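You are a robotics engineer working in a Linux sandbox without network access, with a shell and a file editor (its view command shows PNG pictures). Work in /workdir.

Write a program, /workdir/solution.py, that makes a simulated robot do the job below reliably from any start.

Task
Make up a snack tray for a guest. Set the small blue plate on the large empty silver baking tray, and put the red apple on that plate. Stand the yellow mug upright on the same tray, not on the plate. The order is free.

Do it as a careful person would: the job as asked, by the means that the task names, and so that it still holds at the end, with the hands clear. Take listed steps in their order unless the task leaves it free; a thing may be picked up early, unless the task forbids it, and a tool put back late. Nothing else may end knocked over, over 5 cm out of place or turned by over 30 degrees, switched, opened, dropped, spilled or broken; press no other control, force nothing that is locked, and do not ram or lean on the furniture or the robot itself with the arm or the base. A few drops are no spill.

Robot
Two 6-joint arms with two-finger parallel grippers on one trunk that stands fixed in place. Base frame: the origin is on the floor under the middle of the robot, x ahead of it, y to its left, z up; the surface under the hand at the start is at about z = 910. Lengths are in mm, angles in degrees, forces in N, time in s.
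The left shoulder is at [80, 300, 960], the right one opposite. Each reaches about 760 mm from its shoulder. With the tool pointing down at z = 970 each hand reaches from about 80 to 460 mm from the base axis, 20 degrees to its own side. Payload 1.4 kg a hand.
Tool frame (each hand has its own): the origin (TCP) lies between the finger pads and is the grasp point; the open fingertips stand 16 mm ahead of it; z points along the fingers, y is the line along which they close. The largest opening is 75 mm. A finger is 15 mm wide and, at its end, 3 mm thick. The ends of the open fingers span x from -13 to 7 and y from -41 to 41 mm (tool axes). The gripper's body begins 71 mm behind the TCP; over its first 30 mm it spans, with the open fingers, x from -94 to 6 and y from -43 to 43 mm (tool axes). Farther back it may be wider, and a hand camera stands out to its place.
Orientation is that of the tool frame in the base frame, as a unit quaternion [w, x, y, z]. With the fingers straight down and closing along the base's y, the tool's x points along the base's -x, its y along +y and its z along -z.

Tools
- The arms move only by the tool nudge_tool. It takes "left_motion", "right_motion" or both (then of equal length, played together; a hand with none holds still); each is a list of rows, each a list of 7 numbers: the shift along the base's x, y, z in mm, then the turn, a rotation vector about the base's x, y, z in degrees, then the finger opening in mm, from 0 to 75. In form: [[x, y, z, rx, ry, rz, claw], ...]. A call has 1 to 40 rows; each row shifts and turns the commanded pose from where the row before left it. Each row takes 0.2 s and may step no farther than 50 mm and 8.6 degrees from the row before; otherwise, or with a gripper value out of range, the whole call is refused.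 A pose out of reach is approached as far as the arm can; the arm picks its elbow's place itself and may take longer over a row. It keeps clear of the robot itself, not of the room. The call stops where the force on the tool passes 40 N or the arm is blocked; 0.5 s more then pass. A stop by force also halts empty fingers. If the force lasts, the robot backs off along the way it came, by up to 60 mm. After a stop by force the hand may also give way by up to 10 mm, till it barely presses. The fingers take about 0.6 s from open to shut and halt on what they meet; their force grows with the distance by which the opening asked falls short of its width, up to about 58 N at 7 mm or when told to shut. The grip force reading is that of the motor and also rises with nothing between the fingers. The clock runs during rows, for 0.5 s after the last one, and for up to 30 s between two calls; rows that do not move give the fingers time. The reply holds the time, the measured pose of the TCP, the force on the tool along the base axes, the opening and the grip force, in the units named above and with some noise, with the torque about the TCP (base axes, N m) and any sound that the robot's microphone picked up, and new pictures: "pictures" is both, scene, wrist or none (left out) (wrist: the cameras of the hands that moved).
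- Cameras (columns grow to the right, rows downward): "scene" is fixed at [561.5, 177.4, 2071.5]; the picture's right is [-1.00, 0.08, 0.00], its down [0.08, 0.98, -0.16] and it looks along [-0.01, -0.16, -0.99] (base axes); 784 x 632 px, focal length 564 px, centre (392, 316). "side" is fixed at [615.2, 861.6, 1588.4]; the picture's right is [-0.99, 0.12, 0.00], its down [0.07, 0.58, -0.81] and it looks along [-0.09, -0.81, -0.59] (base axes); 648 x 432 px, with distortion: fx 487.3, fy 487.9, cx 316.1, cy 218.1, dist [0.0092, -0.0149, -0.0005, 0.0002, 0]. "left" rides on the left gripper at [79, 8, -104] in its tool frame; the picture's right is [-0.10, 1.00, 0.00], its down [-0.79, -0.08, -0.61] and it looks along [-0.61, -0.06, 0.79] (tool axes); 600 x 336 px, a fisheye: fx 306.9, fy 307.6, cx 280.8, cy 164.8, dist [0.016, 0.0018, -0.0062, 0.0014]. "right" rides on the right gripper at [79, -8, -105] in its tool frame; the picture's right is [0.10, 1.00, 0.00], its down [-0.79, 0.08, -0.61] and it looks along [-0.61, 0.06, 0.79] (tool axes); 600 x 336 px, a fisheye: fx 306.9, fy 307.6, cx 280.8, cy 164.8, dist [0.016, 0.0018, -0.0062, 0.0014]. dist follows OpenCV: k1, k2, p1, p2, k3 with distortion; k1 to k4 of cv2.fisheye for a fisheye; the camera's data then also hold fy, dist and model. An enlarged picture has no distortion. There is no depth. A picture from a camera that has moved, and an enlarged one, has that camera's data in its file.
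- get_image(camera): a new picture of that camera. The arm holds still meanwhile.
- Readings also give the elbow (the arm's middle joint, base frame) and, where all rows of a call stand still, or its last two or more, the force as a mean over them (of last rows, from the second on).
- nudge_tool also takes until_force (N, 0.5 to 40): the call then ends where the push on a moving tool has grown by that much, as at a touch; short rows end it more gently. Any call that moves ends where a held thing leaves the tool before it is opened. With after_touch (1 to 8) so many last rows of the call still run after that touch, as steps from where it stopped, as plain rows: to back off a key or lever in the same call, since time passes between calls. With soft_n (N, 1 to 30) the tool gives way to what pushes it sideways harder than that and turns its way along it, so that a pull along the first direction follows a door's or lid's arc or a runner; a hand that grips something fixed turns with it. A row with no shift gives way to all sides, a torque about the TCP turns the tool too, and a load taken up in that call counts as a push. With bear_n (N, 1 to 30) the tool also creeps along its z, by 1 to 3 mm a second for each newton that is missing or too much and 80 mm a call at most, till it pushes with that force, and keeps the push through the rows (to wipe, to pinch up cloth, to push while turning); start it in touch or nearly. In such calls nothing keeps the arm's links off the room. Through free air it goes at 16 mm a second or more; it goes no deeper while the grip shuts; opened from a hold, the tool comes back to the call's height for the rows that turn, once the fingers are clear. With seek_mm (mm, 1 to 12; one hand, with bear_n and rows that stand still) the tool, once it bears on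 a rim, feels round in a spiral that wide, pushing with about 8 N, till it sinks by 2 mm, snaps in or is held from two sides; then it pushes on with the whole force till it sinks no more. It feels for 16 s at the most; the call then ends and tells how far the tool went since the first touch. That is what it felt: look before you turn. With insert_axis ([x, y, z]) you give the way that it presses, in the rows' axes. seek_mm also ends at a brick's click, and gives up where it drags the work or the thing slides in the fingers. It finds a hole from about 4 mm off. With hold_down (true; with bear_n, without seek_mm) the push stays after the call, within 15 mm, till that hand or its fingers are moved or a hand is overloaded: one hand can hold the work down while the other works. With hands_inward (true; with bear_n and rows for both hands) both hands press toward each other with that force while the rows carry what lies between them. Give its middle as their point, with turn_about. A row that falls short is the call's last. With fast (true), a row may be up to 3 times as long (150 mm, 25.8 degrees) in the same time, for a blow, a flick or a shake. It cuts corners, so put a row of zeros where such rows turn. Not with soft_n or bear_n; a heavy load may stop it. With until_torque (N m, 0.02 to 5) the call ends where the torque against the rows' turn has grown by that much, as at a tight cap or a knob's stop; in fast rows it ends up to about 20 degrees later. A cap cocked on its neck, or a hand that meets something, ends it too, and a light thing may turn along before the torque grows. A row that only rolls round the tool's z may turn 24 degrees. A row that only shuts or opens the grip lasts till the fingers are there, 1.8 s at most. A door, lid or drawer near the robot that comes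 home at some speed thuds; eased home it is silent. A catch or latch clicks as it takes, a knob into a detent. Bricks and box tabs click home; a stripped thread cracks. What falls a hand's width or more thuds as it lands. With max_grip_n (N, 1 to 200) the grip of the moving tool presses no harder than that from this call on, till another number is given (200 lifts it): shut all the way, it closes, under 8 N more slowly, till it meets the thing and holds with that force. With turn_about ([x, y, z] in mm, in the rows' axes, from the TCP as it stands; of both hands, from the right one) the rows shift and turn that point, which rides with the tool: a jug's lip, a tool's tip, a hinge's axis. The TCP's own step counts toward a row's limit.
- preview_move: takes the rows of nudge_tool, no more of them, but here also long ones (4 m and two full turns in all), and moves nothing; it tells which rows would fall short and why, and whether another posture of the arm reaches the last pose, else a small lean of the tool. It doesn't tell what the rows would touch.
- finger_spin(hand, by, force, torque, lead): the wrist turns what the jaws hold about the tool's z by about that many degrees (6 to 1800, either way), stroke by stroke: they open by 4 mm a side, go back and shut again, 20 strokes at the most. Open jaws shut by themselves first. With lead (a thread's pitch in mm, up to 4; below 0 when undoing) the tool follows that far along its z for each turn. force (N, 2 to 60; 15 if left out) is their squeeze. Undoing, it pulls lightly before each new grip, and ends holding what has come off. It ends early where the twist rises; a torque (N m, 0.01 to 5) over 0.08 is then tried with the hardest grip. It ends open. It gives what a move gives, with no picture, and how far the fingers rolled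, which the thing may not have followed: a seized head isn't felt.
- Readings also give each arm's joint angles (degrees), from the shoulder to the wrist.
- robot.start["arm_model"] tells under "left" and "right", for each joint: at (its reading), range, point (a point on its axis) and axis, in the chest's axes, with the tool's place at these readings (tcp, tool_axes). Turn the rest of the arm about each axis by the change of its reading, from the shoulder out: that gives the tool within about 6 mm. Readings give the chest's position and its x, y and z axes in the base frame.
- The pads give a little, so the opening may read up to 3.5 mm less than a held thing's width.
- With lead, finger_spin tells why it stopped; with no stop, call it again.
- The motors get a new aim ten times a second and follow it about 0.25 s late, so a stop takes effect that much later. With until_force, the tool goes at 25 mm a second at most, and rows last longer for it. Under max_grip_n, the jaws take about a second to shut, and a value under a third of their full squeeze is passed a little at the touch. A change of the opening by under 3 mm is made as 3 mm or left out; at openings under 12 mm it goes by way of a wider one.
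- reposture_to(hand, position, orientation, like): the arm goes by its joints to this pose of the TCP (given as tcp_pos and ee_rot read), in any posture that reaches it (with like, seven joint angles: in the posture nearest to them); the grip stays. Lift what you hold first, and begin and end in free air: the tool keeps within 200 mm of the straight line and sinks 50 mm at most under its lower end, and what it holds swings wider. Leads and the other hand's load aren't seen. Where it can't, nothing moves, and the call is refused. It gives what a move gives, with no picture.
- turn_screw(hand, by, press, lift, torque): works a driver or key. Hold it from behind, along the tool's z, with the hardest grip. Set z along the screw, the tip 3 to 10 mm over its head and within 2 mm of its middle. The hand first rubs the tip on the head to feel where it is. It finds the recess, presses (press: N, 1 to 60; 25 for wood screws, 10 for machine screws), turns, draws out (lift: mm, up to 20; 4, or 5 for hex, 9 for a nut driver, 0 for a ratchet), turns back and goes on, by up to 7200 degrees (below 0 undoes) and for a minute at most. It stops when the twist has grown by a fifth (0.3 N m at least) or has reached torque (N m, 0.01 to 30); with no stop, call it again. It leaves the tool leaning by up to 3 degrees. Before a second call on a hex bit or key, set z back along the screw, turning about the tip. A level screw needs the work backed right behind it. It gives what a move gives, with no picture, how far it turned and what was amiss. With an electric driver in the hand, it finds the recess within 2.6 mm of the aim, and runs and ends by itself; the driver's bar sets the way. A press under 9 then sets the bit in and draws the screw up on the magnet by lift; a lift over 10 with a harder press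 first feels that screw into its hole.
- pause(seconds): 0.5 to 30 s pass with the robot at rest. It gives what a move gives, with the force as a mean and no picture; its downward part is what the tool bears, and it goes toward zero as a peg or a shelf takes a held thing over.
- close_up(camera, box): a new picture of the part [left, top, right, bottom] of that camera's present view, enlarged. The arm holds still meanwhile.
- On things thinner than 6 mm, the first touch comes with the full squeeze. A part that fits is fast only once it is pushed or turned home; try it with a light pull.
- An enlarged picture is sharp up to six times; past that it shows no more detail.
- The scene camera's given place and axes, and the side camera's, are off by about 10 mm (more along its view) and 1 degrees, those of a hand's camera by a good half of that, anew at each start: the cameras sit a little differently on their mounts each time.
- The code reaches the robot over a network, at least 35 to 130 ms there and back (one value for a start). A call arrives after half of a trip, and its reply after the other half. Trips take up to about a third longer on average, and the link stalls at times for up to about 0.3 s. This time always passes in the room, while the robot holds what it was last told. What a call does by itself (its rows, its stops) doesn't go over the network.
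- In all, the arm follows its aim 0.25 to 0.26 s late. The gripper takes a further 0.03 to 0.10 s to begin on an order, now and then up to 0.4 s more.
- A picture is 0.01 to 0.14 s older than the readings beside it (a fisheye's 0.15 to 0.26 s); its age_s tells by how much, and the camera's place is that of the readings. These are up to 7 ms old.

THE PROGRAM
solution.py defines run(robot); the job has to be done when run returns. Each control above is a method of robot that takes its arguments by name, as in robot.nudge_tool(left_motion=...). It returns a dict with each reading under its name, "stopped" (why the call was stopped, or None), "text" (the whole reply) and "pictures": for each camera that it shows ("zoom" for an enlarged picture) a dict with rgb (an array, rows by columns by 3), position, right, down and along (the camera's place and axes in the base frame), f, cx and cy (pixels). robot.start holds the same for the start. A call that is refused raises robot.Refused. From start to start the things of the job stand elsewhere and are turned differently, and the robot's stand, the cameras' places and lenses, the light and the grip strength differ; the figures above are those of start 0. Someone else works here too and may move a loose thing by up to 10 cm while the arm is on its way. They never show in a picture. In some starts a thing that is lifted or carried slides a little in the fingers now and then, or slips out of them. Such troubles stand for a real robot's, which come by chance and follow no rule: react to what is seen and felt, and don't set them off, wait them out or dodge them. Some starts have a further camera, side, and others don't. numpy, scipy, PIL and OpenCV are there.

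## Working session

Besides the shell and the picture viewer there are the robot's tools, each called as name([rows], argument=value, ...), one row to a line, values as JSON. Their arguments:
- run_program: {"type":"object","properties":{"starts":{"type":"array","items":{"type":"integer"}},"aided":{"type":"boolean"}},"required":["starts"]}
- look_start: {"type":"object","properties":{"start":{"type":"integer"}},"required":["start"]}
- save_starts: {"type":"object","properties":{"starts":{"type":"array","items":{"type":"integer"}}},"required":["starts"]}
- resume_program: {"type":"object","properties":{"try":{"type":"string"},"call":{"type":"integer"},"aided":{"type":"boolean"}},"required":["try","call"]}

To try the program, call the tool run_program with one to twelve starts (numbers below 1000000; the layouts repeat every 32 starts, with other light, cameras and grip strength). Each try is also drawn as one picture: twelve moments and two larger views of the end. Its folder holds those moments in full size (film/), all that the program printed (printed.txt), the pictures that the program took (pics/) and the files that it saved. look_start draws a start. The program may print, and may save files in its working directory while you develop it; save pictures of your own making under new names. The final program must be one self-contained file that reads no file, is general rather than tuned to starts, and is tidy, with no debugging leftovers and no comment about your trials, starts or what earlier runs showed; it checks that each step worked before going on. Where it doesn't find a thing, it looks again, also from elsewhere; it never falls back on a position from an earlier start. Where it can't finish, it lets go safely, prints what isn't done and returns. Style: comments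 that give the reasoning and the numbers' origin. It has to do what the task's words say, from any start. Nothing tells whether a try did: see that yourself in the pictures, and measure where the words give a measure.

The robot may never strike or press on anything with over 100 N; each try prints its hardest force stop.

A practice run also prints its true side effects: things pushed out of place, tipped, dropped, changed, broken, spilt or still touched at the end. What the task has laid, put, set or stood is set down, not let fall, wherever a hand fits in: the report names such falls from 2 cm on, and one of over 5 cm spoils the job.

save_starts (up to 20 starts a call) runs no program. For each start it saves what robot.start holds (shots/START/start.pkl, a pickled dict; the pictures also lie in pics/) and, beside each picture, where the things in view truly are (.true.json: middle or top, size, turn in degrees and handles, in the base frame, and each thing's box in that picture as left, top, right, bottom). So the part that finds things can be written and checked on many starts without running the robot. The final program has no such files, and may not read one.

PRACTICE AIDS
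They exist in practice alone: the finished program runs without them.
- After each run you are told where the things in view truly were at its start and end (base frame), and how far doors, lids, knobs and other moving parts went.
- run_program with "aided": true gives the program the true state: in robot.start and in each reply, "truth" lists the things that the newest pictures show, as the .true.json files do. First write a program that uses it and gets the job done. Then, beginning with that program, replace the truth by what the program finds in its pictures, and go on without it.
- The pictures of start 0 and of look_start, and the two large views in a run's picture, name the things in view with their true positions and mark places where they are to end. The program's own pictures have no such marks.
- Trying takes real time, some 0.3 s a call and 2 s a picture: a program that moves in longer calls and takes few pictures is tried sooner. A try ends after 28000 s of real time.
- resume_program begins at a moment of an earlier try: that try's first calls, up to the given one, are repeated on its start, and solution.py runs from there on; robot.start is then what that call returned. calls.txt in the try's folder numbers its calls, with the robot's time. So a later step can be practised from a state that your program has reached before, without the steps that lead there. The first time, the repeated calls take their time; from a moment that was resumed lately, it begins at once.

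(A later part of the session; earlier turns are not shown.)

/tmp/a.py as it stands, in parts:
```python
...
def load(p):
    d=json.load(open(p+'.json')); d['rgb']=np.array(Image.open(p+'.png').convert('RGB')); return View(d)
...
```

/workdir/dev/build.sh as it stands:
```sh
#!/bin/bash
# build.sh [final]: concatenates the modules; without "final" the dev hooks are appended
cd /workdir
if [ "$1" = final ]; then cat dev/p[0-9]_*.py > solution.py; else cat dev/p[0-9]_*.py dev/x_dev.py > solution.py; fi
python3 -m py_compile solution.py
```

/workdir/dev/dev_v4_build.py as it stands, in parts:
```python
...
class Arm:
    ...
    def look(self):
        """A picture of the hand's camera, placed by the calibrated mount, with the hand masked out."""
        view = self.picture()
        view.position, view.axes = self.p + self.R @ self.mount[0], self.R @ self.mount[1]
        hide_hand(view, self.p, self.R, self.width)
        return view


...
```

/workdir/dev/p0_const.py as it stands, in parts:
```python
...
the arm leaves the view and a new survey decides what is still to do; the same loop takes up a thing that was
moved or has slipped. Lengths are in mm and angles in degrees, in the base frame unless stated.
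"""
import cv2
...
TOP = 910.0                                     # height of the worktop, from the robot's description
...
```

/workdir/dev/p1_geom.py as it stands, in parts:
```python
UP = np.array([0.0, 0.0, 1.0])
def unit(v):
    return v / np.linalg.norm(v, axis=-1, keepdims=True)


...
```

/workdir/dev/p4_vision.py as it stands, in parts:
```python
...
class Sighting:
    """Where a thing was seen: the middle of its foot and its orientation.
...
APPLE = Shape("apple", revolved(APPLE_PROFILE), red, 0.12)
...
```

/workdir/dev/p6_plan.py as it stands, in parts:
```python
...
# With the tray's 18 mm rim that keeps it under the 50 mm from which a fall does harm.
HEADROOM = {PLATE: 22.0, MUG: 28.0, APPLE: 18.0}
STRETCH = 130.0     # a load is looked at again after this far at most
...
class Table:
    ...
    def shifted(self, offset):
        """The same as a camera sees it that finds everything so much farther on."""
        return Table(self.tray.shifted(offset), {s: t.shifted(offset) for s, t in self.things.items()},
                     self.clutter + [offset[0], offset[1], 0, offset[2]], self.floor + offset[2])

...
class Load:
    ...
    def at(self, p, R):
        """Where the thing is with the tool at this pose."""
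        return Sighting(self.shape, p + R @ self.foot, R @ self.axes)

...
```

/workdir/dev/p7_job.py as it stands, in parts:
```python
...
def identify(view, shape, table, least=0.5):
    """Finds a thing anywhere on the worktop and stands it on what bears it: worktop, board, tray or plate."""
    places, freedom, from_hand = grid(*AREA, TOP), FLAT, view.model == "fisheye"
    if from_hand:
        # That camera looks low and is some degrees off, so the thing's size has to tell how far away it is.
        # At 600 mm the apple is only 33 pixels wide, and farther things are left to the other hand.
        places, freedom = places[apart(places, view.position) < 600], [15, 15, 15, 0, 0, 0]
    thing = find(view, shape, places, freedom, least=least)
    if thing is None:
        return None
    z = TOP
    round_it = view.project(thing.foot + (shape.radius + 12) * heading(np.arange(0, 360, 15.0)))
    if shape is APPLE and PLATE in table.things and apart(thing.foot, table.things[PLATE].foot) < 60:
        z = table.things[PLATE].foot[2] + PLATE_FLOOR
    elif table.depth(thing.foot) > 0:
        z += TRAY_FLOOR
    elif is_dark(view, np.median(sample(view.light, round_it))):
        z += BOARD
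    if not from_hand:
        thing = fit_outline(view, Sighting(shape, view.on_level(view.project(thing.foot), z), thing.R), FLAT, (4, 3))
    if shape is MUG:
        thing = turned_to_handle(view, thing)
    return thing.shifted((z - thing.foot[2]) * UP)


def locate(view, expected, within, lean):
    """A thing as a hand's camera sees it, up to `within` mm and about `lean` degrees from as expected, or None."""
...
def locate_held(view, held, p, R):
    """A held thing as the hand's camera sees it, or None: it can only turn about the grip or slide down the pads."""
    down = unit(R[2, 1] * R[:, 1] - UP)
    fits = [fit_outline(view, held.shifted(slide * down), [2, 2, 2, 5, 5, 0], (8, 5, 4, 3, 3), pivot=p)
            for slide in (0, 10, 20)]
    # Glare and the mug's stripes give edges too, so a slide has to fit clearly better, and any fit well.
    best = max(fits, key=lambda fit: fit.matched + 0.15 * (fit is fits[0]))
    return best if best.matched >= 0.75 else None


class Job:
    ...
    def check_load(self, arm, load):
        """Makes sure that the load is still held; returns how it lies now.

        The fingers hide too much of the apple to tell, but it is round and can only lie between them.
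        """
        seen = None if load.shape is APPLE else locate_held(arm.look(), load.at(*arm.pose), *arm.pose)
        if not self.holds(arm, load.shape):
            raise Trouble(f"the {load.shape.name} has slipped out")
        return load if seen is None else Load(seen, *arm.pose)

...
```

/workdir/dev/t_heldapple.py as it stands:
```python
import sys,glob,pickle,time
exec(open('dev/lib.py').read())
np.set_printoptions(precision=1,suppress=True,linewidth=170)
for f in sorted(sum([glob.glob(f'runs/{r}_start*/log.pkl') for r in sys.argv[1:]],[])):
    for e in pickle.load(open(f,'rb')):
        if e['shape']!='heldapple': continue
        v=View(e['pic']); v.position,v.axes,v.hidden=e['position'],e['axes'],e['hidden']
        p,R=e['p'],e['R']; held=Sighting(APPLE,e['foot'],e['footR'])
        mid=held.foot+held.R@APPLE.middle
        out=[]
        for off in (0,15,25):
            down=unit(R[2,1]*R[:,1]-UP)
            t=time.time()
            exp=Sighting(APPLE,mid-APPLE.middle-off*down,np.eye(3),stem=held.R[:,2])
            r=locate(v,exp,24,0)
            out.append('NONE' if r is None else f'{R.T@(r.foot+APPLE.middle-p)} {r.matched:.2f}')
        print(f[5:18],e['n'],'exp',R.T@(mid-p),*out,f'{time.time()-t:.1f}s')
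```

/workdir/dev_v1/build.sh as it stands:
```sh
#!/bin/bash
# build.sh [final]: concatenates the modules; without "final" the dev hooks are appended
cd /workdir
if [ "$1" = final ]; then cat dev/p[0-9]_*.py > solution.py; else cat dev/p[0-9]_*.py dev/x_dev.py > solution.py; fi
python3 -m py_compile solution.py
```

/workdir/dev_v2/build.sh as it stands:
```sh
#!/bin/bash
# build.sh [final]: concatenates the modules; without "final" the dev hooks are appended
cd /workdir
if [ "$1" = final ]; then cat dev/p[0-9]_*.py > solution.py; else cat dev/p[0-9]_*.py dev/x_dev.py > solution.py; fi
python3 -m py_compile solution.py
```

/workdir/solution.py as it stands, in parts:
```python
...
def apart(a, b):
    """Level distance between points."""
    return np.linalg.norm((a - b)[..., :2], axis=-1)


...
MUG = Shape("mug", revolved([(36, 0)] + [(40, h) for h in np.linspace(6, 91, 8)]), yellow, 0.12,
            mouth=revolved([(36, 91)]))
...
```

```bash
cd /workdir; grep hold runs/041_start12/log.txt | awk '$1>=385' | cut -c1-120; awk '$1>=420' runs/041_start12/log.txt | grep -v locate | grep -v "hold " | cut -c1-200 | head -40
```

```text
385      hold 64.0 30.6 [-2.4 -5.7  2.2] 51 tooltilt 18.0
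386      hold 64.0 30.6 [-2.4 -6.1  2.1] 51 tooltilt 18.0
387      hold 64.0 30.4 [-2.8 -6.6  2.3] 51 tooltilt 17.0
390      hold 64.0 30.6 [ 5.6 -9.2 10.2] 16 tooltilt 52.0
393      hold 64.3 0.1 [18.2 -9.4  3.9] 4 tooltilt 55.0
394      hold 61.8 28.3 [ 17.2 -10.3   4.4] 4 tooltilt 56.0
394      hold 61.8 28.6 [ 18.1 -10.2   4.8] 2 tooltilt 57.0
395      hold 61.8 28.2 [ 17.5 -10.2   4.8] 1 tooltilt 58.0
397      hold 61.8 28.5 [19.4 -9.9  5.2] 1 tooltilt 59.0
458      hold 62.4 25.9 [ 4.7 -7.5  6.4] 0 tooltilt 49.0
459      hold 62.4 25.9 [ 5.1 -7.9  6.6] 0 tooltilt 49.0
460      hold 62.4 25.9 [ 5.  -7.2  7.1] 1 tooltilt 48.0
461      hold 62.4 26.2 [ 6.1 -7.8  7.3] 0 tooltilt 49.0
464      hold 62.7 31.1 [21.5 -1.1 25. ] 49 tooltilt 49.0
467      hold 62.7 31.2 [24.2  3.1 23.8] 49 tooltilt 49.0
470      hold 62.7 31.2 [26.2  3.4 22. ] 49 tooltilt 49.0
475      hold 62.7 31.4 [30.2  3.1 17.9] 50 tooltilt 49.0
480      hold 62.7 31.4 [34.4 -6.7 12.7] 59 tooltilt 57.0
483      hold 62.7 31.5 [35.1 -6.8 11.2] 62 tooltilt 61.0
484      hold 62.7 31.2 [36.3 -6.1 11.6] 63 tooltilt 62.0
486      hold 62.7 31.4 [35.5 -4.7 11.8] 63 tooltilt 63.0
486      hold 62.7 30.7 [34.3 -4.4 10.5] 59 tooltilt 64.0
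487      hold 62.7 30.6 [32.5 -4.3 11.2] 59 tooltilt 64.0
488      hold 62.7 31.1 [33.7 -5.  11.2] 58 tooltilt 63.0
489      hold 62.7 31.1 [33.4 -4.9 11.6] 58 tooltilt 63.0
490      hold 62.7 30.7 [32.3 -4.4 10.4] 58 tooltilt 63.0
491      hold 62.7 31.6 [33.1 -4.1 11. ] 59 tooltilt 64.0
494      hold 62.7 30.6 [34.8 -5.9 12.3] 59 tooltilt 64.0
657      hold 61.4 31.7 [15.1  4.6  3.5] 51 tooltilt 50.0
658      hold 61.4 31.3 [15.2  3.8  4.2] 51 tooltilt 50.0
659      hold 61.4 31.2 [14.4  1.8  4.5] 50 tooltilt 49.0
660      hold 61.4 31.2 [15.5  4.4  2.7] 50 tooltilt 50.0
664      hold 60.2 32.2 [10.5  1.5  4.9] 41 tooltilt 41.0
667      hold 60.2 31.9 [5.4 0.9 5.4] 34 tooltilt 34.0
670      hold 60.2 31.6 [ 2.  -2.9  3.4] 28 tooltilt 25.0
675      hold 60.2 32.0 [-0.5 -6.9  2.6] 26 tooltilt 16.0
679      hold 60.2 32.0 [ 0.1 -6.9  3.3] 27 tooltilt 14.0
680      hold 60.2 32.0 [ 0.5 -6.7  3.9] 26 tooltilt 16.0
681      hold 60.2 32.0 [ 0.3 -6.   3.6] 27 tooltilt 15.0
682      hold 60.2 32.2 [-0.3 -6.4  3.7] 26 tooltilt 15.0
682      hold 60.2 32.1 [-0.  -6.3  3.8] 26 tooltilt 16.0
683      hold 60.2 32.0 [-0.7 -5.6  3.2] 27 tooltilt 15.0
684      hold 60.2 32.0 [-0.3 -5.6  3.9] 27 tooltilt 15.0
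685      hold 60.2 31.9 [-0.4 -6.4  3.5] 27 tooltilt 16.0
686      hold 60.2 31.8 [ 0.3 -7.6  2.2] 26 tooltilt 16.0
686      hold 60.2 31.9 [-0.  -5.1  1.7] 27 tooltilt 17.0
688      hold 60.2 31.8 [-0.5 -6.3  2.8] 27 tooltilt 17.0
725      hold 65.6 31.9 [ 1.7 -7.4  9.3] 50 tooltilt 50.0
726      hold 65.6 31.5 [ 1.6 -7.1  9.7] 50 tooltilt 50.0
727      hold 65.6 31.2 [ 2.8 -7.4  9.9] 50 tooltilt 49.0
728      hold 65.6 30.5 [ 1.3 -6.4 10.6] 50 tooltilt 49.0
732      hold 65.6 30.3 [-4.8 -7.4  2. ] 11 tooltilt 13.0
735      hold 65.3 30.7 [-5.1 -4.8  2.2] 9 tooltilt 11.0
736      hold 65.3 30.5 [-5.2 -5.3  3.4] 9 tooltilt 11.0
737      hold 65.3 30.5 [-5.  -4.8  2. ] 9 tooltilt 11.0
738      hold 65.3 30.5 [-5.  -4.9  2.9] 9 tooltilt 11.0
738      hold 65.3 30.5 [-4.9 -4.5  2.8] 9 tooltilt 11.0
739      hold 65.3 30.7 [-5.2 -5.   2. ] 9 tooltilt 11.0
740      hold 65.3 30.5 [-4.8 -4.8  1.7] 9 tooltilt 12.0
741      hold 65.3 30.8 [-4.6 -6.   1.6] 10 tooltilt 12.0
742      hold 65.3 30.9 [-5.2 -5.9  2.1] 10 tooltilt 12.0
777      hold 64.0 30.2 [ 4.8 -8.1  6.4] 0 tooltilt 49.0
778      hold 64.0 29.7 [ 5.4 -8.5  6.8] 0 tooltilt 49.0
779      hold 64.0 30.1 [ 5.2 -7.9  6.9] 2 tooltilt 48.0
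780      hold 64.0 29.6 [ 5.7 -7.1  7.8] 0 tooltilt 49.0
782      hold 64.0 29.5 [ 5.4 -2.   7.8] 1 tooltilt 49.0
785      hold 64.0 29.8 [6.6 2.4 6.3] 2 tooltilt 49.0
788      hold 64.0 30.0 [8.7 4.4 4.5] 2 tooltilt 49.0
793      hold 63.0 31.0 [13.1  5.2  0.3] 5 tooltilt 49.0
796      hold 63.0 31.0 [14.1  5.   0.3] 5 tooltilt 49.0
797      hold 63.0 30.9 [13.5  4.9  0.8] 6 tooltilt 48.0
798      hold 63.0 31.0 [14.1  4.2  1.1] 5 tooltilt 49.0
798      hold 63.0 31.0 [13.5  4.   1.2] 5 tooltilt 49.0
800      hold 63.0 31.4 [12.8  3.1  0.7] 5 tooltilt 49.0
423 TROUBLE the apple is not seen where it was
423 recover at [459.7 455.2 971.9] 74.9 T[483. 453. 940.] tilt0 yaw-54
424    grip 75.0 74.9 0.1 [459.7 455.1 971.9]
429    move 9 to [ 222.4  393.8 1064.3] tilt 33.0 err [ 1.1  0.8 -1. ] zmax 1070.0
429 recovered T[483. 453. 940.] tilt0 yaw-54
429    stem 0/0 T[483. 453. 940.] tilt0 yaw-54
429 v51 SURVEY tray [645.3  68.7 910. ] 9 m1.00 | plate [664.5  93.8 914. ] m0.96 | mug [535.1  24.8 914. ] m0.86 h80 | apple [498.4 438.5 910. ] m1.00 clutter 133
429 PLAN left apple mug_first False cost 0.32 0.45 tilt 49.0 yaw 51 y [-0.8  0.6  0. ]
437    move 9 to [ 444.7  412.5 1024.1] tilt 48.0 err [-2.1  2.2  0.2] zmax 1073.0
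440    offset [-17.4  20.3  15.6] 
440 PLAN left apple mug_first False cost 0.33 0.46 tilt 49.0 yaw 51 y [-0.8  0.6  0. ]
453    offset [-21.5  17.3  11.7] 
457    apple in tool [-4.5  0.2 -1.9]
458    grip 0.0 62.4 25.9 [478.1 455.4 947.8]
464    move 10 to [532.6 341.1 971.9] tilt 49.0 err [0.4 1.8 1.7] zmax 972.0
467    move 10 to [587.3 227.3 983.9] tilt 49.0 err [-2.4  2.3  1. ] zmax 984.0
467    bearings [-21.5  17.3  11.7]
470    move 7 to [613.2 170.6 987.9] tilt 49.0 err [ 1.6 -0.2  0.3] zmax 988.0
470 v56 CHANGED tray [645.3  68.7 910. ] 9 m1.00 | plate [669.5  77.3 914. ] m0.83 | mug [535.1  24.8 914. ] m0.86 h80 | apple [498.4 438.5 910. ] m1.00
470    bearings [-21.5  17.3  11.7]
475    move 8 to [646.7  95.2 991.9] tilt 49.0 err [1.5 6.5 3.6] zmax 992.0
475 v57 CHANGED tray [645.3  68.7 910. ] 9 m1.00 | plate [688.5  13.8 914. ] m0.73 | mug [535.1  24.8 914. ] m0.86 h80 | apple [498.4 438.5 910. ] m1.00
475    bearings [-21.5  17.3  11.7]
480    move 8 to [656.6  33.5 989.5] tilt 57.0 err [-0.8 -9.1  1.8] zmax 989.0
480 v58 CHANGED tray [645.3  68.7 910. ] 9 m1.00 | plate [696.3 -10.6 914. ] m0.68 | mug [535.1  24.8 914. ] m0.86 h80 | apple [498.4 438.5 910. ] m1.00
480    bearings [-21.5  17.3  11.7]
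487    settle [666.8   9.9 979.5] err [ 2.7 -3.   9.6] [-0.7 -1.8 -0.4] sag [-0.3  2.  -0.2  4.2  0.8  0.1]
487   LOWER to [666.8   9.9 957.5] tilt 62.0 yaw -53
494      down [989.3, 989.2, 987.6, 988.5]
495    grip 75.0 74.9 0.0 [668.4   9.6 990.9]
502    move 21 to [ 222.4  393.8 1064.3] tilt 34.0 err [0.6 0.5 3.3] zmax 1118.0
502    stem 51/130 T[668.  17. 954.] tilt58 yaw-151
502 v59 SURVEY tray [645.3  68.4 910. ] 9 m0.91 | plate [696.9 -10.8 914. ] m0.93 | mug [535.1  24.4 914. ] m0.85 h75 | apple [681.3   6.7 919. ] m1.00 clutter 132
502    BERTH [497.3 438.7 910. ]
502 PLAN right plate mug_first False cost 28.51 29.46 tilt 60.0 yaw 40 y [0.4 0.3 0.9]
502 PLAN left plate mug_first False cost 72.97 73.61 tilt 60.0 yaw -60 y [ 0.2 -0.4  0.9]
511    move 20 to [571.4 -83.6 980.2] tilt 59.0 err [-3.2  0.8 -2.9] zmax 1091.0
513    offset [ 15.2  28.4 -38.1] 
513 PLAN right plate mug_first False cost 2.97 5.15 tilt 60.0 yaw 40 y [0.4 0.3 0.9]
516 TROUBLE the plate is not seen where it was
```

```bash
cd /workdir; python3 - <<'E'
s=open('dev/p7_job.py').read()
old='''    down = unit(R[2, 1] * R[:, 1] - UP)
    fits ='''
new='''    if held.shape is APPLE:     # it is round, so only its place shows; it may sink by 25 mm and still be held
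        middle = held.foot + held.R @ APPLE.middle
        seen = locate(view, Sighting(APPLE, middle - APPLE.middle, np.eye(3), stem=held.R[:, 2]), 24, 0)
        between_pads = seen is not None and abs((seen.foot + APPLE.middle - p) @ R[:, 1]) < 6
        return held.shifted(seen.foot + APPLE.middle - middle) if between_pads else None
    down = unit(R[2, 1] * R[:, 1] - UP)
    fits ='''
assert old in s
s=s.replace(old,new)
old='''        """Makes sure that the load is still held; returns how it lies now.

        The fingers hide too much of the apple to tell, but it is round and can only lie between them.
        """
        seen = None if load.shape is APPLE else locate_held(arm.look(), load.at(*arm.pose), *arm.pose)
'''
new='''        """Makes sure that the load is still held; returns how it lies now."""
        seen = locate_held(arm.look(), load.at(*arm.pose), *arm.pose)
'''
assert old in s
s=s.replace(old,new)
open('dev/p7_job.py','w').write(s)
s=open('dev/p6_plan.py').read()
s=s.replace("APPLE: 18.0}","APPLE: 22.0}")
open('dev/p6_plan.py','w').write(s)
E
grep -E "SURVEY|TROUBLE|SIDE|hold" runs/040_start12/log.txt | cut -c1-200 | tail -42
```

```text
8 v0 SURVEY tray [645.3  68.6 910. ] 9 m1.00 | plate [ 546.5 -374.7  924. ] m1.00 | mug [497.3 438.6 910. ] m0.87 h135 | apple [633.9 397.  910. ] m0.93 clutter 130
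75 v11 SURVEY tray [645.3  68.6 910. ] 9 m1.00 | plate [663.6  97.1 914. ] m0.94 | mug [497.4 438.6 910. ] m0.87 h135 | apple [634. 397. 910.] m0.92 clutter 132
138 v20 SURVEY tray [645.3  68.7 910. ] 9 m1.00 | plate [663.7  97.2 914. ] m0.94 | mug [522.1  42.2 914. ] m0.84 h80 | apple [633.9 397.1 910. ] m0.93 clutter 131
170 TROUBLE tumbled
177 v25 SURVEY tray [645.2  68.7 910. ] 9 m1.00 | plate [663.7  97.2 914. ] m0.96 | mug [521.9  42.2 914. ] m0.83 h80 | apple [641.2 508.5 910. ] m1.00 clutter 133
225 TROUBLE the left arm stopped: stopped in row 1 (left hand): the held thing left the tool; the commanded pose is now the measured one
232 SIDE VIEW
242 v30 SURVEY tray [645.2  68.7 910. ] 9 m1.00 | plate [663.7  97.2 914. ] m0.96 | mug [522.2  42.2 914. ] m0.87 h80 | apple [478.7  54.3 914. ] m0.72 clutter 133
250 TROUBLE the apple is not seen where it was
256 SIDE VIEW
265 v32 SURVEY tray [645.2  68.7 910. ] 9 m1.00 | plate [663.7  97.2 914. ] m0.94 | mug [522.1  42.2 914. ] m0.84 h80 | apple [485.4  50.7 914. ] m0.74 clutter 134
272 TROUBLE the apple is not seen where it was
279 SIDE VIEW
288 v34 SURVEY tray [645.2  68.7 910. ] 9 m1.00 | plate [663.7  97.2 914. ] m0.94 | mug [522.   42.2 914. ] m0.84 h80 | apple [483.2  53.7 914. ] m0.79 clutter 133
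298 TROUBLE the apple is not seen where it was
304 SIDE VIEW
314 v36 SURVEY tray [645.2  68.7 910. ] 9 m1.00 | plate [663.7  97.2 914. ] m0.94 | mug [522.1  42.2 914. ] m0.84 h80 | apple [482.2  52.5 914. ] m0.81 clutter 132
325 TROUBLE the apple is not seen where it was
331 SIDE VIEW
341 v38 SURVEY tray [645.2  68.7 910. ] 9 m1.00 | plate [663.7  97.2 914. ] m0.96 | mug [522.1  42.2 914. ] m0.85 h80 | apple [484.6  50.6 914. ] m0.77 clutter 134
351 TROUBLE the apple is not seen where it was
358 SIDE VIEW
367 v40 SURVEY tray [645.2  68.6 910. ] 9 m1.00 | plate [663.7  97.2 914. ] m0.94 | mug [522.1  42.2 914. ] m0.82 h80 | apple [481.3  54.3 914. ] m0.79 clutter 132
377 TROUBLE the apple is not seen where it was
384 SIDE VIEW
384 v42 SURVEY tray [645.2  68.7 910. ] 9 m1.00 | plate [663.7  97.2 914. ] m0.94 | mug [522.   42.2 914. ] m0.83 h80 | apple [438.4 678.  924. ] m0.67 clutter 133
```

```bash
cd /workdir; python3 - <<'E'
s=open('dev/p7_job.py').read()
old='''    if thing is None:
        return None
    z = TOP
'''
new='''    # From the side, the mug's shaded wall can pass for the apple; but side by side their middles are 73 mm apart.
    if thing is None or (shape is APPLE and MUG in table.things and apart(thing.foot, table.things[MUG].foot) < 60):
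        return None
    z = TOP
'''
assert old in s
s=s.replace(old,new)
open('dev/p7_job.py','w').write(s)
s=open('dev/p0_const.py').read()
old='''moved or has slipped. Lengths are in mm and angles in degrees, in the base frame unless stated.
'''
new='''moved or has slipped, and stands the apple up again if it has come to lie on its side. Lengths are in mm and
angles in degrees, in the base frame unless stated.
'''
assert old in s
open('dev/p0_const.py','w').write(s.replace(old,new))
E
dev/build.sh final; awk 'length>120{print FILENAME": "FNR": "length}' solution.py; python3 -m pyflakes solution.py 2>&1 | head; cp solution.py dev/final_v5.py; cat dev/t_plan.py | head -50; (time python3 dev/t_plan.py $(seq 0 31)) 2>&1 | cut -c1-200 | tail -50
```

```text
python3.13: No module named pyflakes
exec(open('dev/lib.py').read())
class Rb: pass
def table_of(s):
    th={t['name']:t for t in json.load(open(f'shots/{s}/pics/000_scene.true.json'))['things']}
    def S(shape,n,z):
        t=th[n]; c=np.array([*t['centre'][:2],z])
        if shape is MUG: c=c-18*heading(t['yaw'])
        return Sighting(shape,c,turn([0,0,t['yaw']]))
    g=th['granite worktop saver']['centre']; lx,ly=g[0]+198,g[1]+770
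    cl=[(lx+d,ly,22,956) for d in (-30,-10,10,30)]+[(g[0]+85,g[1]+135,33,942)]
    return Table(S(TRAY,'baking tray',910),{PLATE:S(PLATE,'small plate',924),MUG:S(MUG,'mug',910),APPLE:S(APPLE,'eating apple',910)},cl)
tl=lambda R: np.degrees(np.arccos(-R[2,2])).round()
def one(s,force=None):
    rb=Rb(); rb.start=pickle.load(open(f'shots/{s}/start.pkl','rb')); job=Job(rb); job.table=table=table_of(s); t0=time.time()
    todo=[PLATE,APPLE,MUG]; o=f'{s}'
    while todo:
        shape=job.next_thing(todo)
        if force is not None:
            job.mug_first=force and APPLE in todo and MUG in todo; shape=PLATE if PLATE in todo else MUG if job.mug_first else todo[0]
        todo.remove(shape); arm,g=job.choose_arm(shape); th=table.things[shape]; others=table.without(shape)
        p,R=g.pose(th); load=Load(th,p,R); sl=12*(shape is PLATE)
        gap=clearance(arm,p[None],R[None],OPENINGS[shape],others,sl)[0]; room=arm.linkage.solve(p,R)[1]
        goal,c=placing(arm,load,*job.spots(arm,shape,others),others); p2,R2=goal
        gap2=clearance(arm,p2[None],R2[None],OPENINGS[shape],others,sl)[0]; room2=arm.linkage.solve(p2,R2)[1]
        arm.p,arm.R=p+25*UP,R; arm.width={PLATE:4,MUG:6,APPLE:64}[shape]; hs=[]
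        for k in range(10):
            path,last=stretch(arm,load,goal,others); arm.p,arm.R=path[-1]; hs.append(int(load.at(*arm.pose).foot[2]-910))
            if last: break
        new=load.at(p2,R2); table.things[shape]=Sighting(shape,new.foot,turn([0,0,bearing(new.R[:,0])]))
        o+=f' | {arm.side[0]}{shape.name[0].upper()} c{g.cost:.1f} t{tl(R):.0f} g{gap:.0f} r{room:.0f} h{max(hs)}/{len(hs)} c{c:.1f} t{tl(R2):.0f} g{gap2:.0f} r{room2:.0f} d{table.depth(new.foot)-shape.radius:.0f}'
    return o+f" sep{apart(table.things[MUG].foot,table.things[PLATE].foot)-115:.0f} {time.time()-t0:.0f}s"
if __name__=='__main__':
    import multiprocessing as mp
    with mp.Pool(2) as P:
        for o in P.imap(one,list(map(int,sys.argv[1:]))): print(o,flush=True)
0 | rP c0.0 t60 g27 r32 h42/5 c0.6 t60 g16 r15 d40 | lM c0.2 t34 g49 r47 h48/3 c0.2 t34 g53 r17 d45 | lA c0.2 t49 g11 r68 h45/2 c0.1 t49 g11 r17 d82 sep33 5s
1 | rP c0.0 t60 g27 r25 h41/4 c0.0 t57 g12 r31 d40 | lM c0.0 t22 g66 r26 h48/4 c0.0 t22 g64 r24 d45 | lA c0.3 t52 g17 r35 h47/3 c0.0 t52 g18 r51 d82 sep51 4s
2 | rP c0.0 t60 g27 r32 h42/4 c0.3 t60 g8 r20 d40 | lM c0.2 t34 g65 r47 h48/3 c0.2 t34 g50 r17 d45 | lA c0.5 t52 g15 r10 h45/3 c0.0 t52 g14 r33 d82 sep33 3s
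3 | rP c0.0 t60 g27 r24 h42/4 c0.0 t60 g11 r20 d50 | lM c0.0 t22 g66 r30 h48/3 c0.0 t22 g58 r18 d55 | lA c0.3 t52 g17 r32 h45/3 c0.0 t52 g13 r51 d92 sep40 3s
4 | rP c0.0 t60 g27 r31 h42/4 c0.1 t60 g13 r14 d40 | lM c0.1 t30 g48 r23 h52/3 c0.0 t30 g57 r24 d45 | lA c0.2 t46 g11 r18 h45/3 c0.2 t46 g11 r30 d82 sep37 3s
5 | rP c0.0 t60 g27 r25 h42/4 c0.3 t60 g14 r30 d40 | lM c0.4 t38 g61 r51 h52/3 c0.3 t38 g63 r14 d45 | lA c0.2 t40 g17 r17 h45/3 c0.0 t40 g17 r23 d82 sep33 5s
6 | rP c0.0 t60 g27 r27 h42/4 c0.1 t60 g12 r20 d40 | lA c0.3 t52 g16 r18 h45/2 c0.0 t52 g16 r39 d82 | lM c0.0 t22 g66 r32 h48/2 c0.0 t22 g58 r23 d45 sep36 4s
7 | rP c0.0 t60 g27 r24 h42/4 c0.0 t60 g8 r25 d40 | lM c0.1 t26 g65 r23 h47/4 c0.0 t26 g66 r28 d65 | lA c0.3 t52 g17 r38 h45/3 c0.0 t52 g18 r50 d82 sep48 3s
8 | rP c0.0 t60 g27 r23 h41/4 c0.2 t57 g11 r31 d40 | lM c0.0 t22 g66 r26 h48/3 c0.2 t22 g59 r18 d45 | lA c0.3 t52 g17 r25 h47/2 c0.0 t52 g18 r37 d82 sep33 3s
9 | rP c0.0 t60 g27 r25 h42/4 c0.0 t60 g17 r30 d40 | lA c3.0 t67 g5 r7 h47/2 c0.7 t58 g11 r61 d82 | lM c0.1 t30 g65 r23 h60/5 c0.0 t30 g64 r25 d45 sep37 3s
10 | rP c0.0 t60 g27 r21 h42/4 c0.1 t60 g10 r35 d40 | lM c0.1 t30 g65 r41 h52/3 c0.2 t30 g52 r16 d45 | lA c0.2 t37 g17 r16 h45/2 c0.0 t37 g17 r50 d82 sep42 3s
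11 | rP c0.0 t60 g27 r32 h42/4 c0.3 t60 g14 r30 d40 | lA c0.3 t52 g17 r29 h45/2 c0.0 t52 g18 r22 d82 | lM c0.1 t26 g65 r30 h47/4 c0.0 t26 g57 r16 d45 sep38 3s
12 | rP c0.0 t60 g27 r28 h42/4 c0.7 t60 g17 r20 d40 | lM c0.4 t38 g64 r52 h48/4 c0.3 t38 g55 r16 d45 | lA c0.2 t40 g17 r24 h46/3 c0.1 t46 g19 r13 d82 sep33 5s
13 | rP c0.0 t60 g27 r23 h42/4 c0.2 t60 g13 r31 d40 | lM c0.0 t26 g65 r36 h47/3 c0.2 t26 g52 r17 d45 | lA c0.2 t37 g17 r17 h46/3 c0.1 t43 g18 r16 d82 sep35 4s
14 | rP c0.0 t60 g27 r32 h42/5 c3.0 t60 g17 r30 d30 | lM c1.0 t50 g63 r62 h52/3 c1.5 t50 g50 r13 d35 | lA c0.3 t52 g17 r47 h47/3 c0.8 t59 g11 r11 d72 sep28 5s
15 | rP c0.0 t60 g27 r17 h41/3 c0.2 t57 g12 r32 d40 | lM c0.1 t30 g65 r42 h48/3 c0.1 t30 g51 r17 d45 | lA c0.2 t37 g17 r37 h48/3 c0.1 t43 g18 r18 d82 sep34 4s
16 | rP c0.0 t60 g27 r22 h42/3 c2.3 t60 g9 r31 d40 | lA c1.4 t61 g8 r11 h45/3 c0.7 t61 g8 r16 d77 | lM c0.5 t38 g64 r44 h48/3 c0.7 t38 g51 r17 d35 sep31 4s
17 | rP c0.0 t60 g27 r31 h42/4 c0.0 t60 g17 r25 d40 | lA c0.3 t52 g17 r28 h45/2 c0.0 t52 g18 r48 d82 | lM c0.1 t30 g65 r26 h48/4 c0.0 t30 g54 r32 d45 sep35 3s
18 | rP c0.0 t60 g27 r31 h42/4 c0.1 t60 g9 r20 d40 | lM c0.1 t30 g65 r24 h48/3 c0.0 t30 g58 r21 d45 | lA c0.2 t49 g11 r25 h45/3 c0.1 t49 g11 r33 d82 sep34 3s
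19 | rP c0.0 t60 g27 r21 h42/4 c1.8 t60 g13 r25 d30 | lM c0.8 t46 g64 r47 h48/3 c1.0 t46 g59 r14 d35 | lA c0.2 t40 g17 r53 h48/2 c1.0 t53 g12 r15 d72 sep28 6s
20 | rP c0.0 t60 g27 r25 h42/3 c0.3 t60 g11 r25 d40 | lA c0.2 t40 g17 r44 h46/2 c0.1 t46 g19 r16 d82 | lM c0.0 t22 g66 r28 h48/3 c0.0 t22 g53 r20 d45 sep38 3s
21 | rP c0.0 t60 g27 r24 h41/4 c0.0 t57 g11 r31 d40 | lA c1.1 t55 g7 r12 h47/3 c0.0 t55 g15 r72 d82 | lM c0.0 t22 g66 r28 h48/3 c0.0 t22 g57 r27 d55 sep37 3s
22 | rP c0.0 t60 g27 r17 h41/4 c0.3 t57 g12 r31 d40 | lA c0.3 t52 g17 r44 h47/2 c0.0 t52 g18 r31 d82 | lM c0.2 t34 g65 r46 h48/4 c0.2 t34 g51 r13 d45 sep33 4s
23 | rP c0.0 t60 g27 r23 h42/4 c0.0 t60 g17 r14 d40 | lM c0.0 t22 g66 r28 h48/3 c0.0 t22 g57 r19 d45 | lA c0.2 t34 g17 r14 h45/3 c0.0 t34 g17 r13 d82 sep60 3s
24 | rP c0.0 t60 g27 r20 h42/4 c0.5 t60 g8 r20 d40 | lA c1.0 t58 g11 r11 h45/2 c0.1 t58 g11 r36 d82 | lM c0.2 t34 g65 r47 h48/3 c0.2 t34 g54 r15 d45 sep33 5s
25 | rP c0.0 t60 g27 r22 h42/4 c0.6 t60 g10 r25 d40 | lM c0.2 t34 g65 r38 h48/3 c0.3 t34 g55 r15 d45 | lA c0.2 t46 g11 r22 h45/3 c0.2 t46 g11 r12 d82 sep31 4s
26 | rP c0.0 t60 g27 r29 h42/4 c0.1 t60 g14 r20 d40 | lM c0.0 t26 g65 r35 h47/3 c0.0 t26 g59 r17 d45 | lA c0.3 t52 g17 r16 h45/2 c0.0 t52 g14 r39 d82 sep34 3s
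27 | rP c0.0 t60 g27 r32 h42/4 c0.5 t60 g12 r20 d40 | lM c0.1 t30 g63 r28 h48/3 c0.3 t30 g61 r15 d45 | lA c0.2 t40 g17 r16 h46/3 c0.1 t46 g19 r13 d82 sep28 4s
28 | rP c0.0 t60 g27 r32 h42/4 c0.4 t60 g16 r25 d40 | lM c0.1 t30 g65 r38 h48/3 c0.1 t30 g56 r15 d45 | lA c0.2 t40 g17 r28 h46/2 c0.1 t46 g19 r15 d82 sep36 4s
29 | rP c0.0 t60 g27 r23 h42/3 c0.3 t60 g8 r20 d40 | lA c0.3 t52 g17 r54 h45/2 c0.0 t52 g18 r33 d82 | lM c0.2 t34 g65 r39 h52/4 c0.2 t34 g54 r14 d45 sep33 3s
30 | rP c0.0 t60 g27 r26 h41/3 c0.3 t57 g13 r31 d40 | lM c0.1 t30 g50 r42 h48/3 c0.1 t30 g53 r19 d45 | lA c0.3 t52 g17 r46 h47/2 c0.0 t52 g18 r29 d82 sep33 4s
31 | rP c0.0 t60 g27 r23 h42/3 c1.1 t60 g17 r25 d40 | lM c0.4 t38 g64 r52 h48/3 c0.4 t38 g53 r14 d45 | lA c0.3 t52 g17 r40 h45/3 c0.4 t52 g12 r14 d82 sep31 4s

real	1m1.767s
user	1m56.319s
sys	0m4.247s
```

```bash
cd /workdir; dev/build.sh
```

```text
(no output)
```

run_program(starts=[440,441,442,443,444,445,446,447,448,449,450,451])

```text
start 440: the program ran to its end; ended at 208 s after 137 calls; force stops 0; side effects: none; picture: runs/043_start440/film.png
truly, at the start (base frame, mm): small plate middle [490.0, -287.0, 934.0], turned -4.0 degrees; baking tray middle [624.0, 85.0, 919.0], turned -177.0 degrees; eating apple middle [738.0, 310.0, 940.0], turned -118.0 degrees; mug middle [426.0, 322.0, 956.0], turned 20.0 degrees; granite worktop saver middle [580.0, -350.0, 917.0], turned -178.0 degrees; wrapped biscuit middle [663.0, -218.0, 937.0], turned -160.0 degrees; wrapped biscuit middle [665.0, -215.0, 928.0], turned -120.0 degrees; crockery cupboard right door middle [394.0, -204.0, 498.0], turned to 0.0 degrees (shut 0.0, open 88.0)
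truly, at the end (base frame, mm): small plate middle [644.0, 111.0, 924.0], turned 17.0 degrees; baking tray middle [624.0, 85.0, 919.0], turned -177.0 degrees; eating apple middle [645.0, 109.0, 949.0], turned -130.0 degrees; mug middle [539.0, 29.0, 960.0], turned -13.0 degrees; granite worktop saver middle [580.0, -350.0, 917.0], turned -178.0 degrees
truly, parts that move: crockery cupboard right door turns from 0 (shut) to 88 (open) degrees: 0 at the start, 0 to 0 on the way, 0 at the end
The snack tray is made up.

start 441: the program ran to its end; ended at 250 s after 162 calls; force stops 0; side effects: none; picture: runs/043_start441/film.png
truly, at the start (base frame, mm): small plate middle [497.0, -374.0, 934.0], turned 16.0 degrees; baking tray middle [584.0, -2.0, 919.0], turned -174.0 degrees; eating apple middle [660.0, 340.0, 940.0], turned 175.0 degrees; mug middle [507.0, 239.0, 956.0], turned -158.0 degrees; granite worktop saver middle [580.0, -400.0, 917.0], turned -178.0 degrees; crockery cupboard left door middle [394.0, 262.0, 498.0], turned to 0.0 degrees (shut 0.0, open 100.0); sink cupboard left door middle [132.0, -612.0, 498.0], turned to 0.0 degrees (shut 0.0, open 84.0)
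truly, at the end (base frame, mm): small plate middle [629.0, 34.0, 924.0], turned 65.0 degrees; baking tray middle [584.0, -2.0, 919.0], turned -174.0 degrees; eating apple middle [633.0, 23.0, 949.0], turned 116.0 degrees; mug middle [458.0, 6.0, 960.0], turned 156.0 degrees; granite worktop saver middle [580.0, -400.0, 917.0], turned -178.0 degrees
truly, parts that move: crockery cupboard left door turns from 0 (shut) to 100 (open) degrees: 0 at the start, 0 to 0 on the way, 0 at the end; sink cupboard left door turns from 0 (shut) to 84 (open) degrees: 0 at the start, 0 to 0 on the way, 0 at the end
Looking again: the plate is not seen where it was
Looking again: the plate is not seen where it was
The snack tray is made up.

start 442: the program ran to its end; ended at 198 s after 143 calls; force stops 0; side effects: none; picture: runs/043_start442/film.png
truly, at the start (base frame, mm): small plate middle [532.0, -346.0, 934.0], turned -177.0 degrees; baking tray middle [595.0, 113.0, 919.0], turned 9.0 degrees; eating apple middle [694.0, 374.0, 940.0], turned -159.0 degrees; mug middle [458.0, 370.0, 956.0], turned -76.0 degrees; granite worktop saver middle [580.0, -300.0, 917.0], turned -178.0 degrees; crockery cupboard left door middle [394.0, 362.0, 498.0], turned to 0.0 degrees (shut 0.0, open 100.0); teapot lid middle [628.0, -695.0, 1037.0], turned -180.0 degrees; teapot middle [622.0, -698.0, 969.0], turned -152.0 degrees
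truly, at the end (base frame, mm): small plate middle [627.0, 142.0, 924.0], turned -148.0 degrees; baking tray middle [595.0, 113.0, 919.0], turned 9.0 degrees; eating apple middle [633.0, 146.0, 949.0], turned 172.0 degrees; mug middle [477.0, 53.0, 960.0], turned -118.0 degrees; granite worktop saver middle [580.0, -300.0, 917.0], turned -178.0 degrees
truly, parts that move: crockery cupboard left door turns from 0 (shut) to 100 (open) degrees: 0 at the start, 0 to 0 on the way, 0 at the end
The snack tray is made up.

start 443: the program ran to its end; ended at 214 s after 141 calls; force stops 0; side effects: none; picture: runs/043_start443/film.png
truly, at the start (base frame, mm): small plate middle [534.0, -485.0, 934.0], turned -18.0 degrees; baking tray middle [533.0, -70.0, 919.0], turned -4.0 degrees; eating apple middle [646.0, 277.0, 940.0], turned -9.0 degrees; mug middle [520.0, 187.0, 956.0], turned -132.0 degrees; granite worktop saver middle [580.0, -450.0, 917.0], turned -178.0 degrees; crockery cupboard left door middle [394.0, 212.0, 498.0], turned to 0.0 degrees (shut 0.0, open 100.0); sink cupboard left door middle [132.0, -662.0, 498.0], turned to 0.0 degrees (shut 0.0, open 84.0); teapot middle [622.0, -848.0, 969.0], turned -152.0 degrees
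truly, at the end (base frame, mm): small plate middle [566.0, -45.0, 924.0], turned 22.0 degrees; baking tray middle [533.0, -70.0, 919.0], turned -4.0 degrees; eating apple middle [572.0, -53.0, 949.0], turned -69.0 degrees; mug middle [406.0, -72.0, 960.0], turned -158.0 degrees; granite worktop saver middle [580.0, -450.0, 917.0], turned -178.0 degrees
truly, parts that move: crockery cupboard left door turns from 0 (shut) to 100 (open) degrees: 0 at the start, 0 to 0 on the way, 0 at the end; sink cupboard left door turns from 0 (shut) to 84 (open) degrees: 0 at the start, 0 to 0 on the way, 0 at the end
The snack tray is made up.

start 444: the program ran to its end; ended at 195 s after 129 calls; force stops 0; side effects: none; picture: runs/043_start444/film.png
truly, at the start (base frame, mm): small plate middle [574.0, -417.0, 934.0], turned -13.0 degrees; baking tray middle [595.0, 44.0, 919.0], turned -168.0 degrees; eating apple middle [619.0, 273.0, 940.0], turned 64.0 degrees; mug middle [469.0, 322.0, 956.0], turned -151.0 degrees; granite worktop saver middle [580.0, -400.0, 917.0], turned -178.0 degrees; wrapped biscuit middle [663.0, -268.0, 937.0], turned -160.0 degrees; wrapped biscuit middle [665.0, -265.0, 928.0], turned -120.0 degrees; crockery cupboard left door middle [394.0, 262.0, 498.0], turned to 0.0 degrees (shut 0.0, open 100.0); crockery cupboard right door middle [394.0, -254.0, 498.0], turned to 0.0 degrees (shut 0.0, open 88.0)
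truly, at the end (base frame, mm): small plate middle [637.0, 76.0, 924.0], turned 26.0 degrees; baking tray middle [595.0, 44.0, 919.0], turned -168.0 degrees; eating apple middle [642.0, 77.0, 949.0], turned 53.0 degrees; mug middle [464.0, 45.0, 960.0], turned 158.0 degrees; granite worktop saver middle [580.0, -400.0, 917.0], turned -178.0 degrees
truly, parts that move: crockery cupboard left door turns from 0 (shut) to 100 (open) degrees: 0 at the start, 0 to 0 on the way, 0 at the end; crockery cupboard right door turns from 0 (shut) to 88 (open) degrees: 0 at the start, 0 to 0 on the way, 0 at the end
The snack tray is made up.

start 445: the program ran to its end; ended at 200 s after 141 calls; force stops 0; side effects: none; picture: runs/043_start445/film.png
truly, at the start (base frame, mm): small plate middle [508.0, -303.0, 934.0], turned -116.0 degrees; baking tray middle [580.0, 20.0, 919.0], turned -180.0 degrees; eating apple middle [612.0, 216.0, 940.0], turned -95.0 degrees; mug middle [522.0, 408.0, 956.0], turned 106.0 degrees; granite worktop saver middle [580.0, -400.0, 917.0], turned -178.0 degrees; wrapped biscuit middle [663.0, -268.0, 937.0], turned -160.0 degrees; wrapped biscuit middle [665.0, -265.0, 928.0], turned -120.0 degrees; crockery cupboard left door middle [394.0, 262.0, 498.0], turned to 0.0 degrees (shut 0.0, open 100.0); crockery cupboard right door middle [394.0, -254.0, 498.0], turned to 0.0 degrees (shut 0.0, open 88.0)
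truly, at the end (base frame, mm): small plate middle [606.0, 45.0, 924.0], turned -97.0 degrees; baking tray middle [580.0, 20.0, 919.0], turned -180.0 degrees; eating apple middle [614.0, 40.0, 949.0], turned -111.0 degrees; mug middle [483.0, 1.0, 960.0], turned 68.0 degrees; granite worktop saver middle [580.0, -400.0, 917.0], turned -178.0 degrees
truly, parts that move: crockery cupboard left door turns from 0 (shut) to 100 (open) degrees: 0 at the start, 0 to 0 on the way, 0 at the end; crockery cupboard right door turns from 0 (shut) to 88 (open) degrees: 0 at the start, 0 to 0 on the way, 0 at the end
The snack tray is made up.

start 446: the program ran to its end; ended at 191 s after 130 calls; force stops 0; side effects: none; picture: runs/043_start446/film.png
truly, at the start (base frame, mm): small plate middle [520.0, -295.0, 934.0], turned -156.0 degrees; baking tray middle [579.0, 26.0, 919.0], turned -12.0 degrees; eating apple middle [634.0, 269.0, 940.0], turned -34.0 degrees; mug middle [425.0, 279.0, 956.0], turned 160.0 degrees; granite worktop saver middle [580.0, -400.0, 917.0], turned -178.0 degrees; wrapped biscuit middle [663.0, -268.0, 937.0], turned -160.0 degrees; wrapped biscuit middle [665.0, -265.0, 928.0], turned -120.0 degrees; crockery cupboard right door middle [394.0, -254.0, 498.0], turned to 0.0 degrees (shut 0.0, open 88.0); crockery cupboard left door middle [394.0, 262.0, 498.0], turned to 0.0 degrees (shut 0.0, open 100.0)
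truly, at the end (base frame, mm): small plate middle [610.0, 47.0, 924.0], turned -123.0 degrees; baking tray middle [579.0, 26.0, 919.0], turned -12.0 degrees; eating apple middle [618.0, 42.0, 949.0], turned -63.0 degrees; mug middle [451.0, 14.0, 960.0], turned 127.0 degrees; granite worktop saver middle [580.0, -400.0, 917.0], turned -178.0 degrees
truly, parts that move: crockery cupboard right door turns from 0 (shut) to 88 (open) degrees: 0 at the start, 0 to 0 on the way, 0 at the end; crockery cupboard left door turns from 0 (shut) to 100 (open) degrees: 0 at the start, 0 to 0 on the way, 0 at the end
The snack tray is made up.

start 447: the program ran to its end; ended at 207 s after 141 calls; force stops 0; side effects: none; picture: runs/043_start447/film.png
truly, at the start (base frame, mm): small plate middle [505.0, -286.0, 934.0], turned 19.0 degrees; baking tray middle [626.0, 28.0, 919.0], turned 11.0 degrees; eating apple middle [646.0, 348.0, 940.0], turned 117.0 degrees; mug middle [509.0, 355.0, 956.0], turned -36.0 degrees; granite worktop saver middle [580.0, -400.0, 917.0], turned -178.0 degrees; wrapped biscuit middle [663.0, -268.0, 937.0], turned -160.0 degrees; wrapped biscuit middle [665.0, -265.0, 928.0], turned -120.0 degrees; crockery cupboard right door middle [394.0, -254.0, 498.0], turned to 0.0 degrees (shut 0.0, open 88.0); crockery cupboard left door middle [394.0, 262.0, 498.0], turned to 0.0 degrees (shut 0.0, open 100.0)
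truly, at the end (base frame, mm): small plate middle [652.0, 57.0, 924.0], turned 41.0 degrees; baking tray middle [626.0, 28.0, 919.0], turned 11.0 degrees; eating apple middle [649.0, 56.0, 949.0], turned 69.0 degrees; mug middle [529.0, -10.0, 960.0], turned -67.0 degrees; granite worktop saver middle [580.0, -400.0, 917.0], turned -178.0 degrees
truly, parts that move: crockery cupboard right door turns from 0 (shut) to 88 (open) degrees: 0 at the start, 0 to 0 on the way, 0 at the end; crockery cupboard left door turns from 0 (shut) to 100 (open) degrees: 0 at the start, 0 to 0 on the way, 0 at the end
The snack tray is made up.

start 448: the program ran to its end; ended at 314 s after 197 calls; force stops 0; side effects: none; picture: runs/043_start448/film.png
truly, at the start (base frame, mm): small plate middle [557.0, -352.0, 934.0], turned -14.0 degrees; baking tray middle [639.0, 119.0, 919.0], turned -179.0 degrees; eating apple middle [569.0, 369.0, 940.0], turned -100.0 degrees; mug middle [449.0, 415.0, 956.0], turned 161.0 degrees; granite worktop saver middle [530.0, -350.0, 917.0], turned -178.0 degrees; teapot lid middle [578.0, -745.0, 1037.0], turned -180.0 degrees; lettuce heart middle [728.0, 420.0, 933.0], turned -180.0 degrees; teapot middle [572.0, -748.0, 969.0], turned -152.0 degrees
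truly, at the end (base frame, mm): small plate middle [659.0, 143.0, 924.0], turned 28.0 degrees; baking tray middle [639.0, 119.0, 919.0], turned -179.0 degrees; eating apple middle [668.0, 140.0, 949.0], turned -164.0 degrees; mug middle [515.0, 97.0, 960.0], turned 109.0 degrees; granite worktop saver middle [530.0, -350.0, 917.0], turned -178.0 degrees
Looking again: the left arm stopped: stopped in row 2 (left hand): the held thing left the tool; the commanded pose is now the measured one
The snack tray is made up.

start 449: the program ran to its end; ended at 205 s after 137 calls; force stops 0; side effects: none; picture: runs/043_start449/film.png
truly, at the start (base frame, mm): small plate middle [517.0, -316.0, 934.0], turned -127.0 degrees; baking tray middle [530.0, 84.0, 919.0], turned -5.0 degrees; eating apple middle [651.0, 392.0, 940.0], turned 123.0 degrees; mug middle [477.0, 426.0, 956.0], turned -99.0 degrees; granite worktop saver middle [580.0, -300.0, 917.0], turned -178.0 degrees; wrapped biscuit middle [663.0, -168.0, 937.0], turned -160.0 degrees; wrapped biscuit middle [665.0, -165.0, 928.0], turned -120.0 degrees; crockery cupboard left door middle [394.0, 362.0, 498.0], turned to 0.0 degrees (shut 0.0, open 100.0); crockery cupboard right door middle [394.0, -154.0, 498.0], turned to 0.0 degrees (shut 0.0, open 88.0)
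truly, at the end (base frame, mm): small plate middle [582.0, 94.0, 924.0], turned -94.0 degrees; baking tray middle [530.0, 84.0, 919.0], turned -5.0 degrees; eating apple middle [585.0, 109.0, 949.0], turned 89.0 degrees; mug middle [397.0, 70.0, 960.0], turned -148.0 degrees; granite worktop saver middle [580.0, -300.0, 917.0], turned -178.0 degrees
truly, parts that move: crockery cupboard left door turns from 0 (shut) to 100 (open) degrees: 0 at the start, 0 to 0 on the way, 0 at the end; crockery cupboard right door turns from 0 (shut) to 88 (open) degrees: 0 at the start, 0 to 0 on the way, 0 at the end
The snack tray is made up.

start 450: the program ran to its end; ended at 208 s after 137 calls; force stops 0; side effects: none; picture: runs/043_start450/film.png
truly, at the start (base frame, mm): small plate middle [571.0, -424.0, 934.0], turned -117.0 degrees; baking tray middle [580.0, 20.0, 919.0], turned -180.0 degrees; eating apple middle [713.0, 282.0, 940.0], turned 2.0 degrees; mug middle [458.0, 321.0, 956.0], turned -90.0 degrees; granite worktop saver middle [580.0, -400.0, 917.0], turned -178.0 degrees; crockery cupboard left door middle [394.0, 262.0, 498.0], turned to 0.0 degrees (shut 0.0, open 100.0); sink cupboard left door middle [132.0, -612.0, 498.0], turned to 0.0 degrees (shut 0.0, open 84.0)
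truly, at the end (base frame, mm): small plate middle [615.0, 45.0, 924.0], turned -71.0 degrees; baking tray middle [580.0, 20.0, 919.0], turned -180.0 degrees; eating apple middle [621.0, 46.0, 949.0], turned -50.0 degrees; mug middle [447.0, 61.0, 960.0], turned -126.0 degrees; granite worktop saver middle [580.0, -400.0, 917.0], turned -178.0 degrees
truly, parts that move: crockery cupboard left door turns from 0 (shut) to 100 (open) degrees: 0 at the start, 0 to 0 on the way, 0 at the end; sink cupboard left door turns from 0 (shut) to 84 (open) degrees: 0 at the start, 0 to 0 on the way, 0 at the end
The snack tray is made up.

start 451: the program ran to its end; ended at 380 s after 243 calls; force stops 0; side effects: none; picture: runs/043_start451/film.png
truly, at the start (base frame, mm): small plate middle [511.0, -333.0, 934.0], turned 89.0 degrees; baking tray middle [544.0, 107.0, 919.0], turned -167.0 degrees; eating apple middle [642.0, 465.0, 940.0], turned -62.0 degrees; mug middle [433.0, 380.0, 956.0], turned -133.0 degrees; granite worktop saver middle [580.0, -300.0, 917.0], turned -178.0 degrees; crockery cupboard left door middle [394.0, 362.0, 498.0], turned to 0.0 degrees (shut 0.0, open 100.0); teapot lid middle [628.0, -695.0, 1037.0], turned -180.0 degrees; teapot middle [622.0, -698.0, 969.0], turned -152.0 degrees
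truly, at the end (base frame, mm): small plate middle [592.0, 145.0, 924.0], turned 118.0 degrees; baking tray middle [544.0, 107.0, 919.0], turned -167.0 degrees; eating apple middle [592.0, 141.0, 949.0], turned -73.0 degrees; mug middle [445.0, 58.0, 960.0], turned -174.0 degrees; granite worktop saver middle [580.0, -300.0, 917.0], turned -178.0 degrees
truly, parts that move: crockery cupboard left door turns from 0 (shut) to 100 (open) degrees: 0 at the start, 0 to 0 on the way, 0 at the end
Looking again: the mug is not seen where it was
Looking again: the left arm stopped: stopped in row 8 (left hand): the held thing left the tool; the commanded pose is now the measured one
The snack tray is made up.
```

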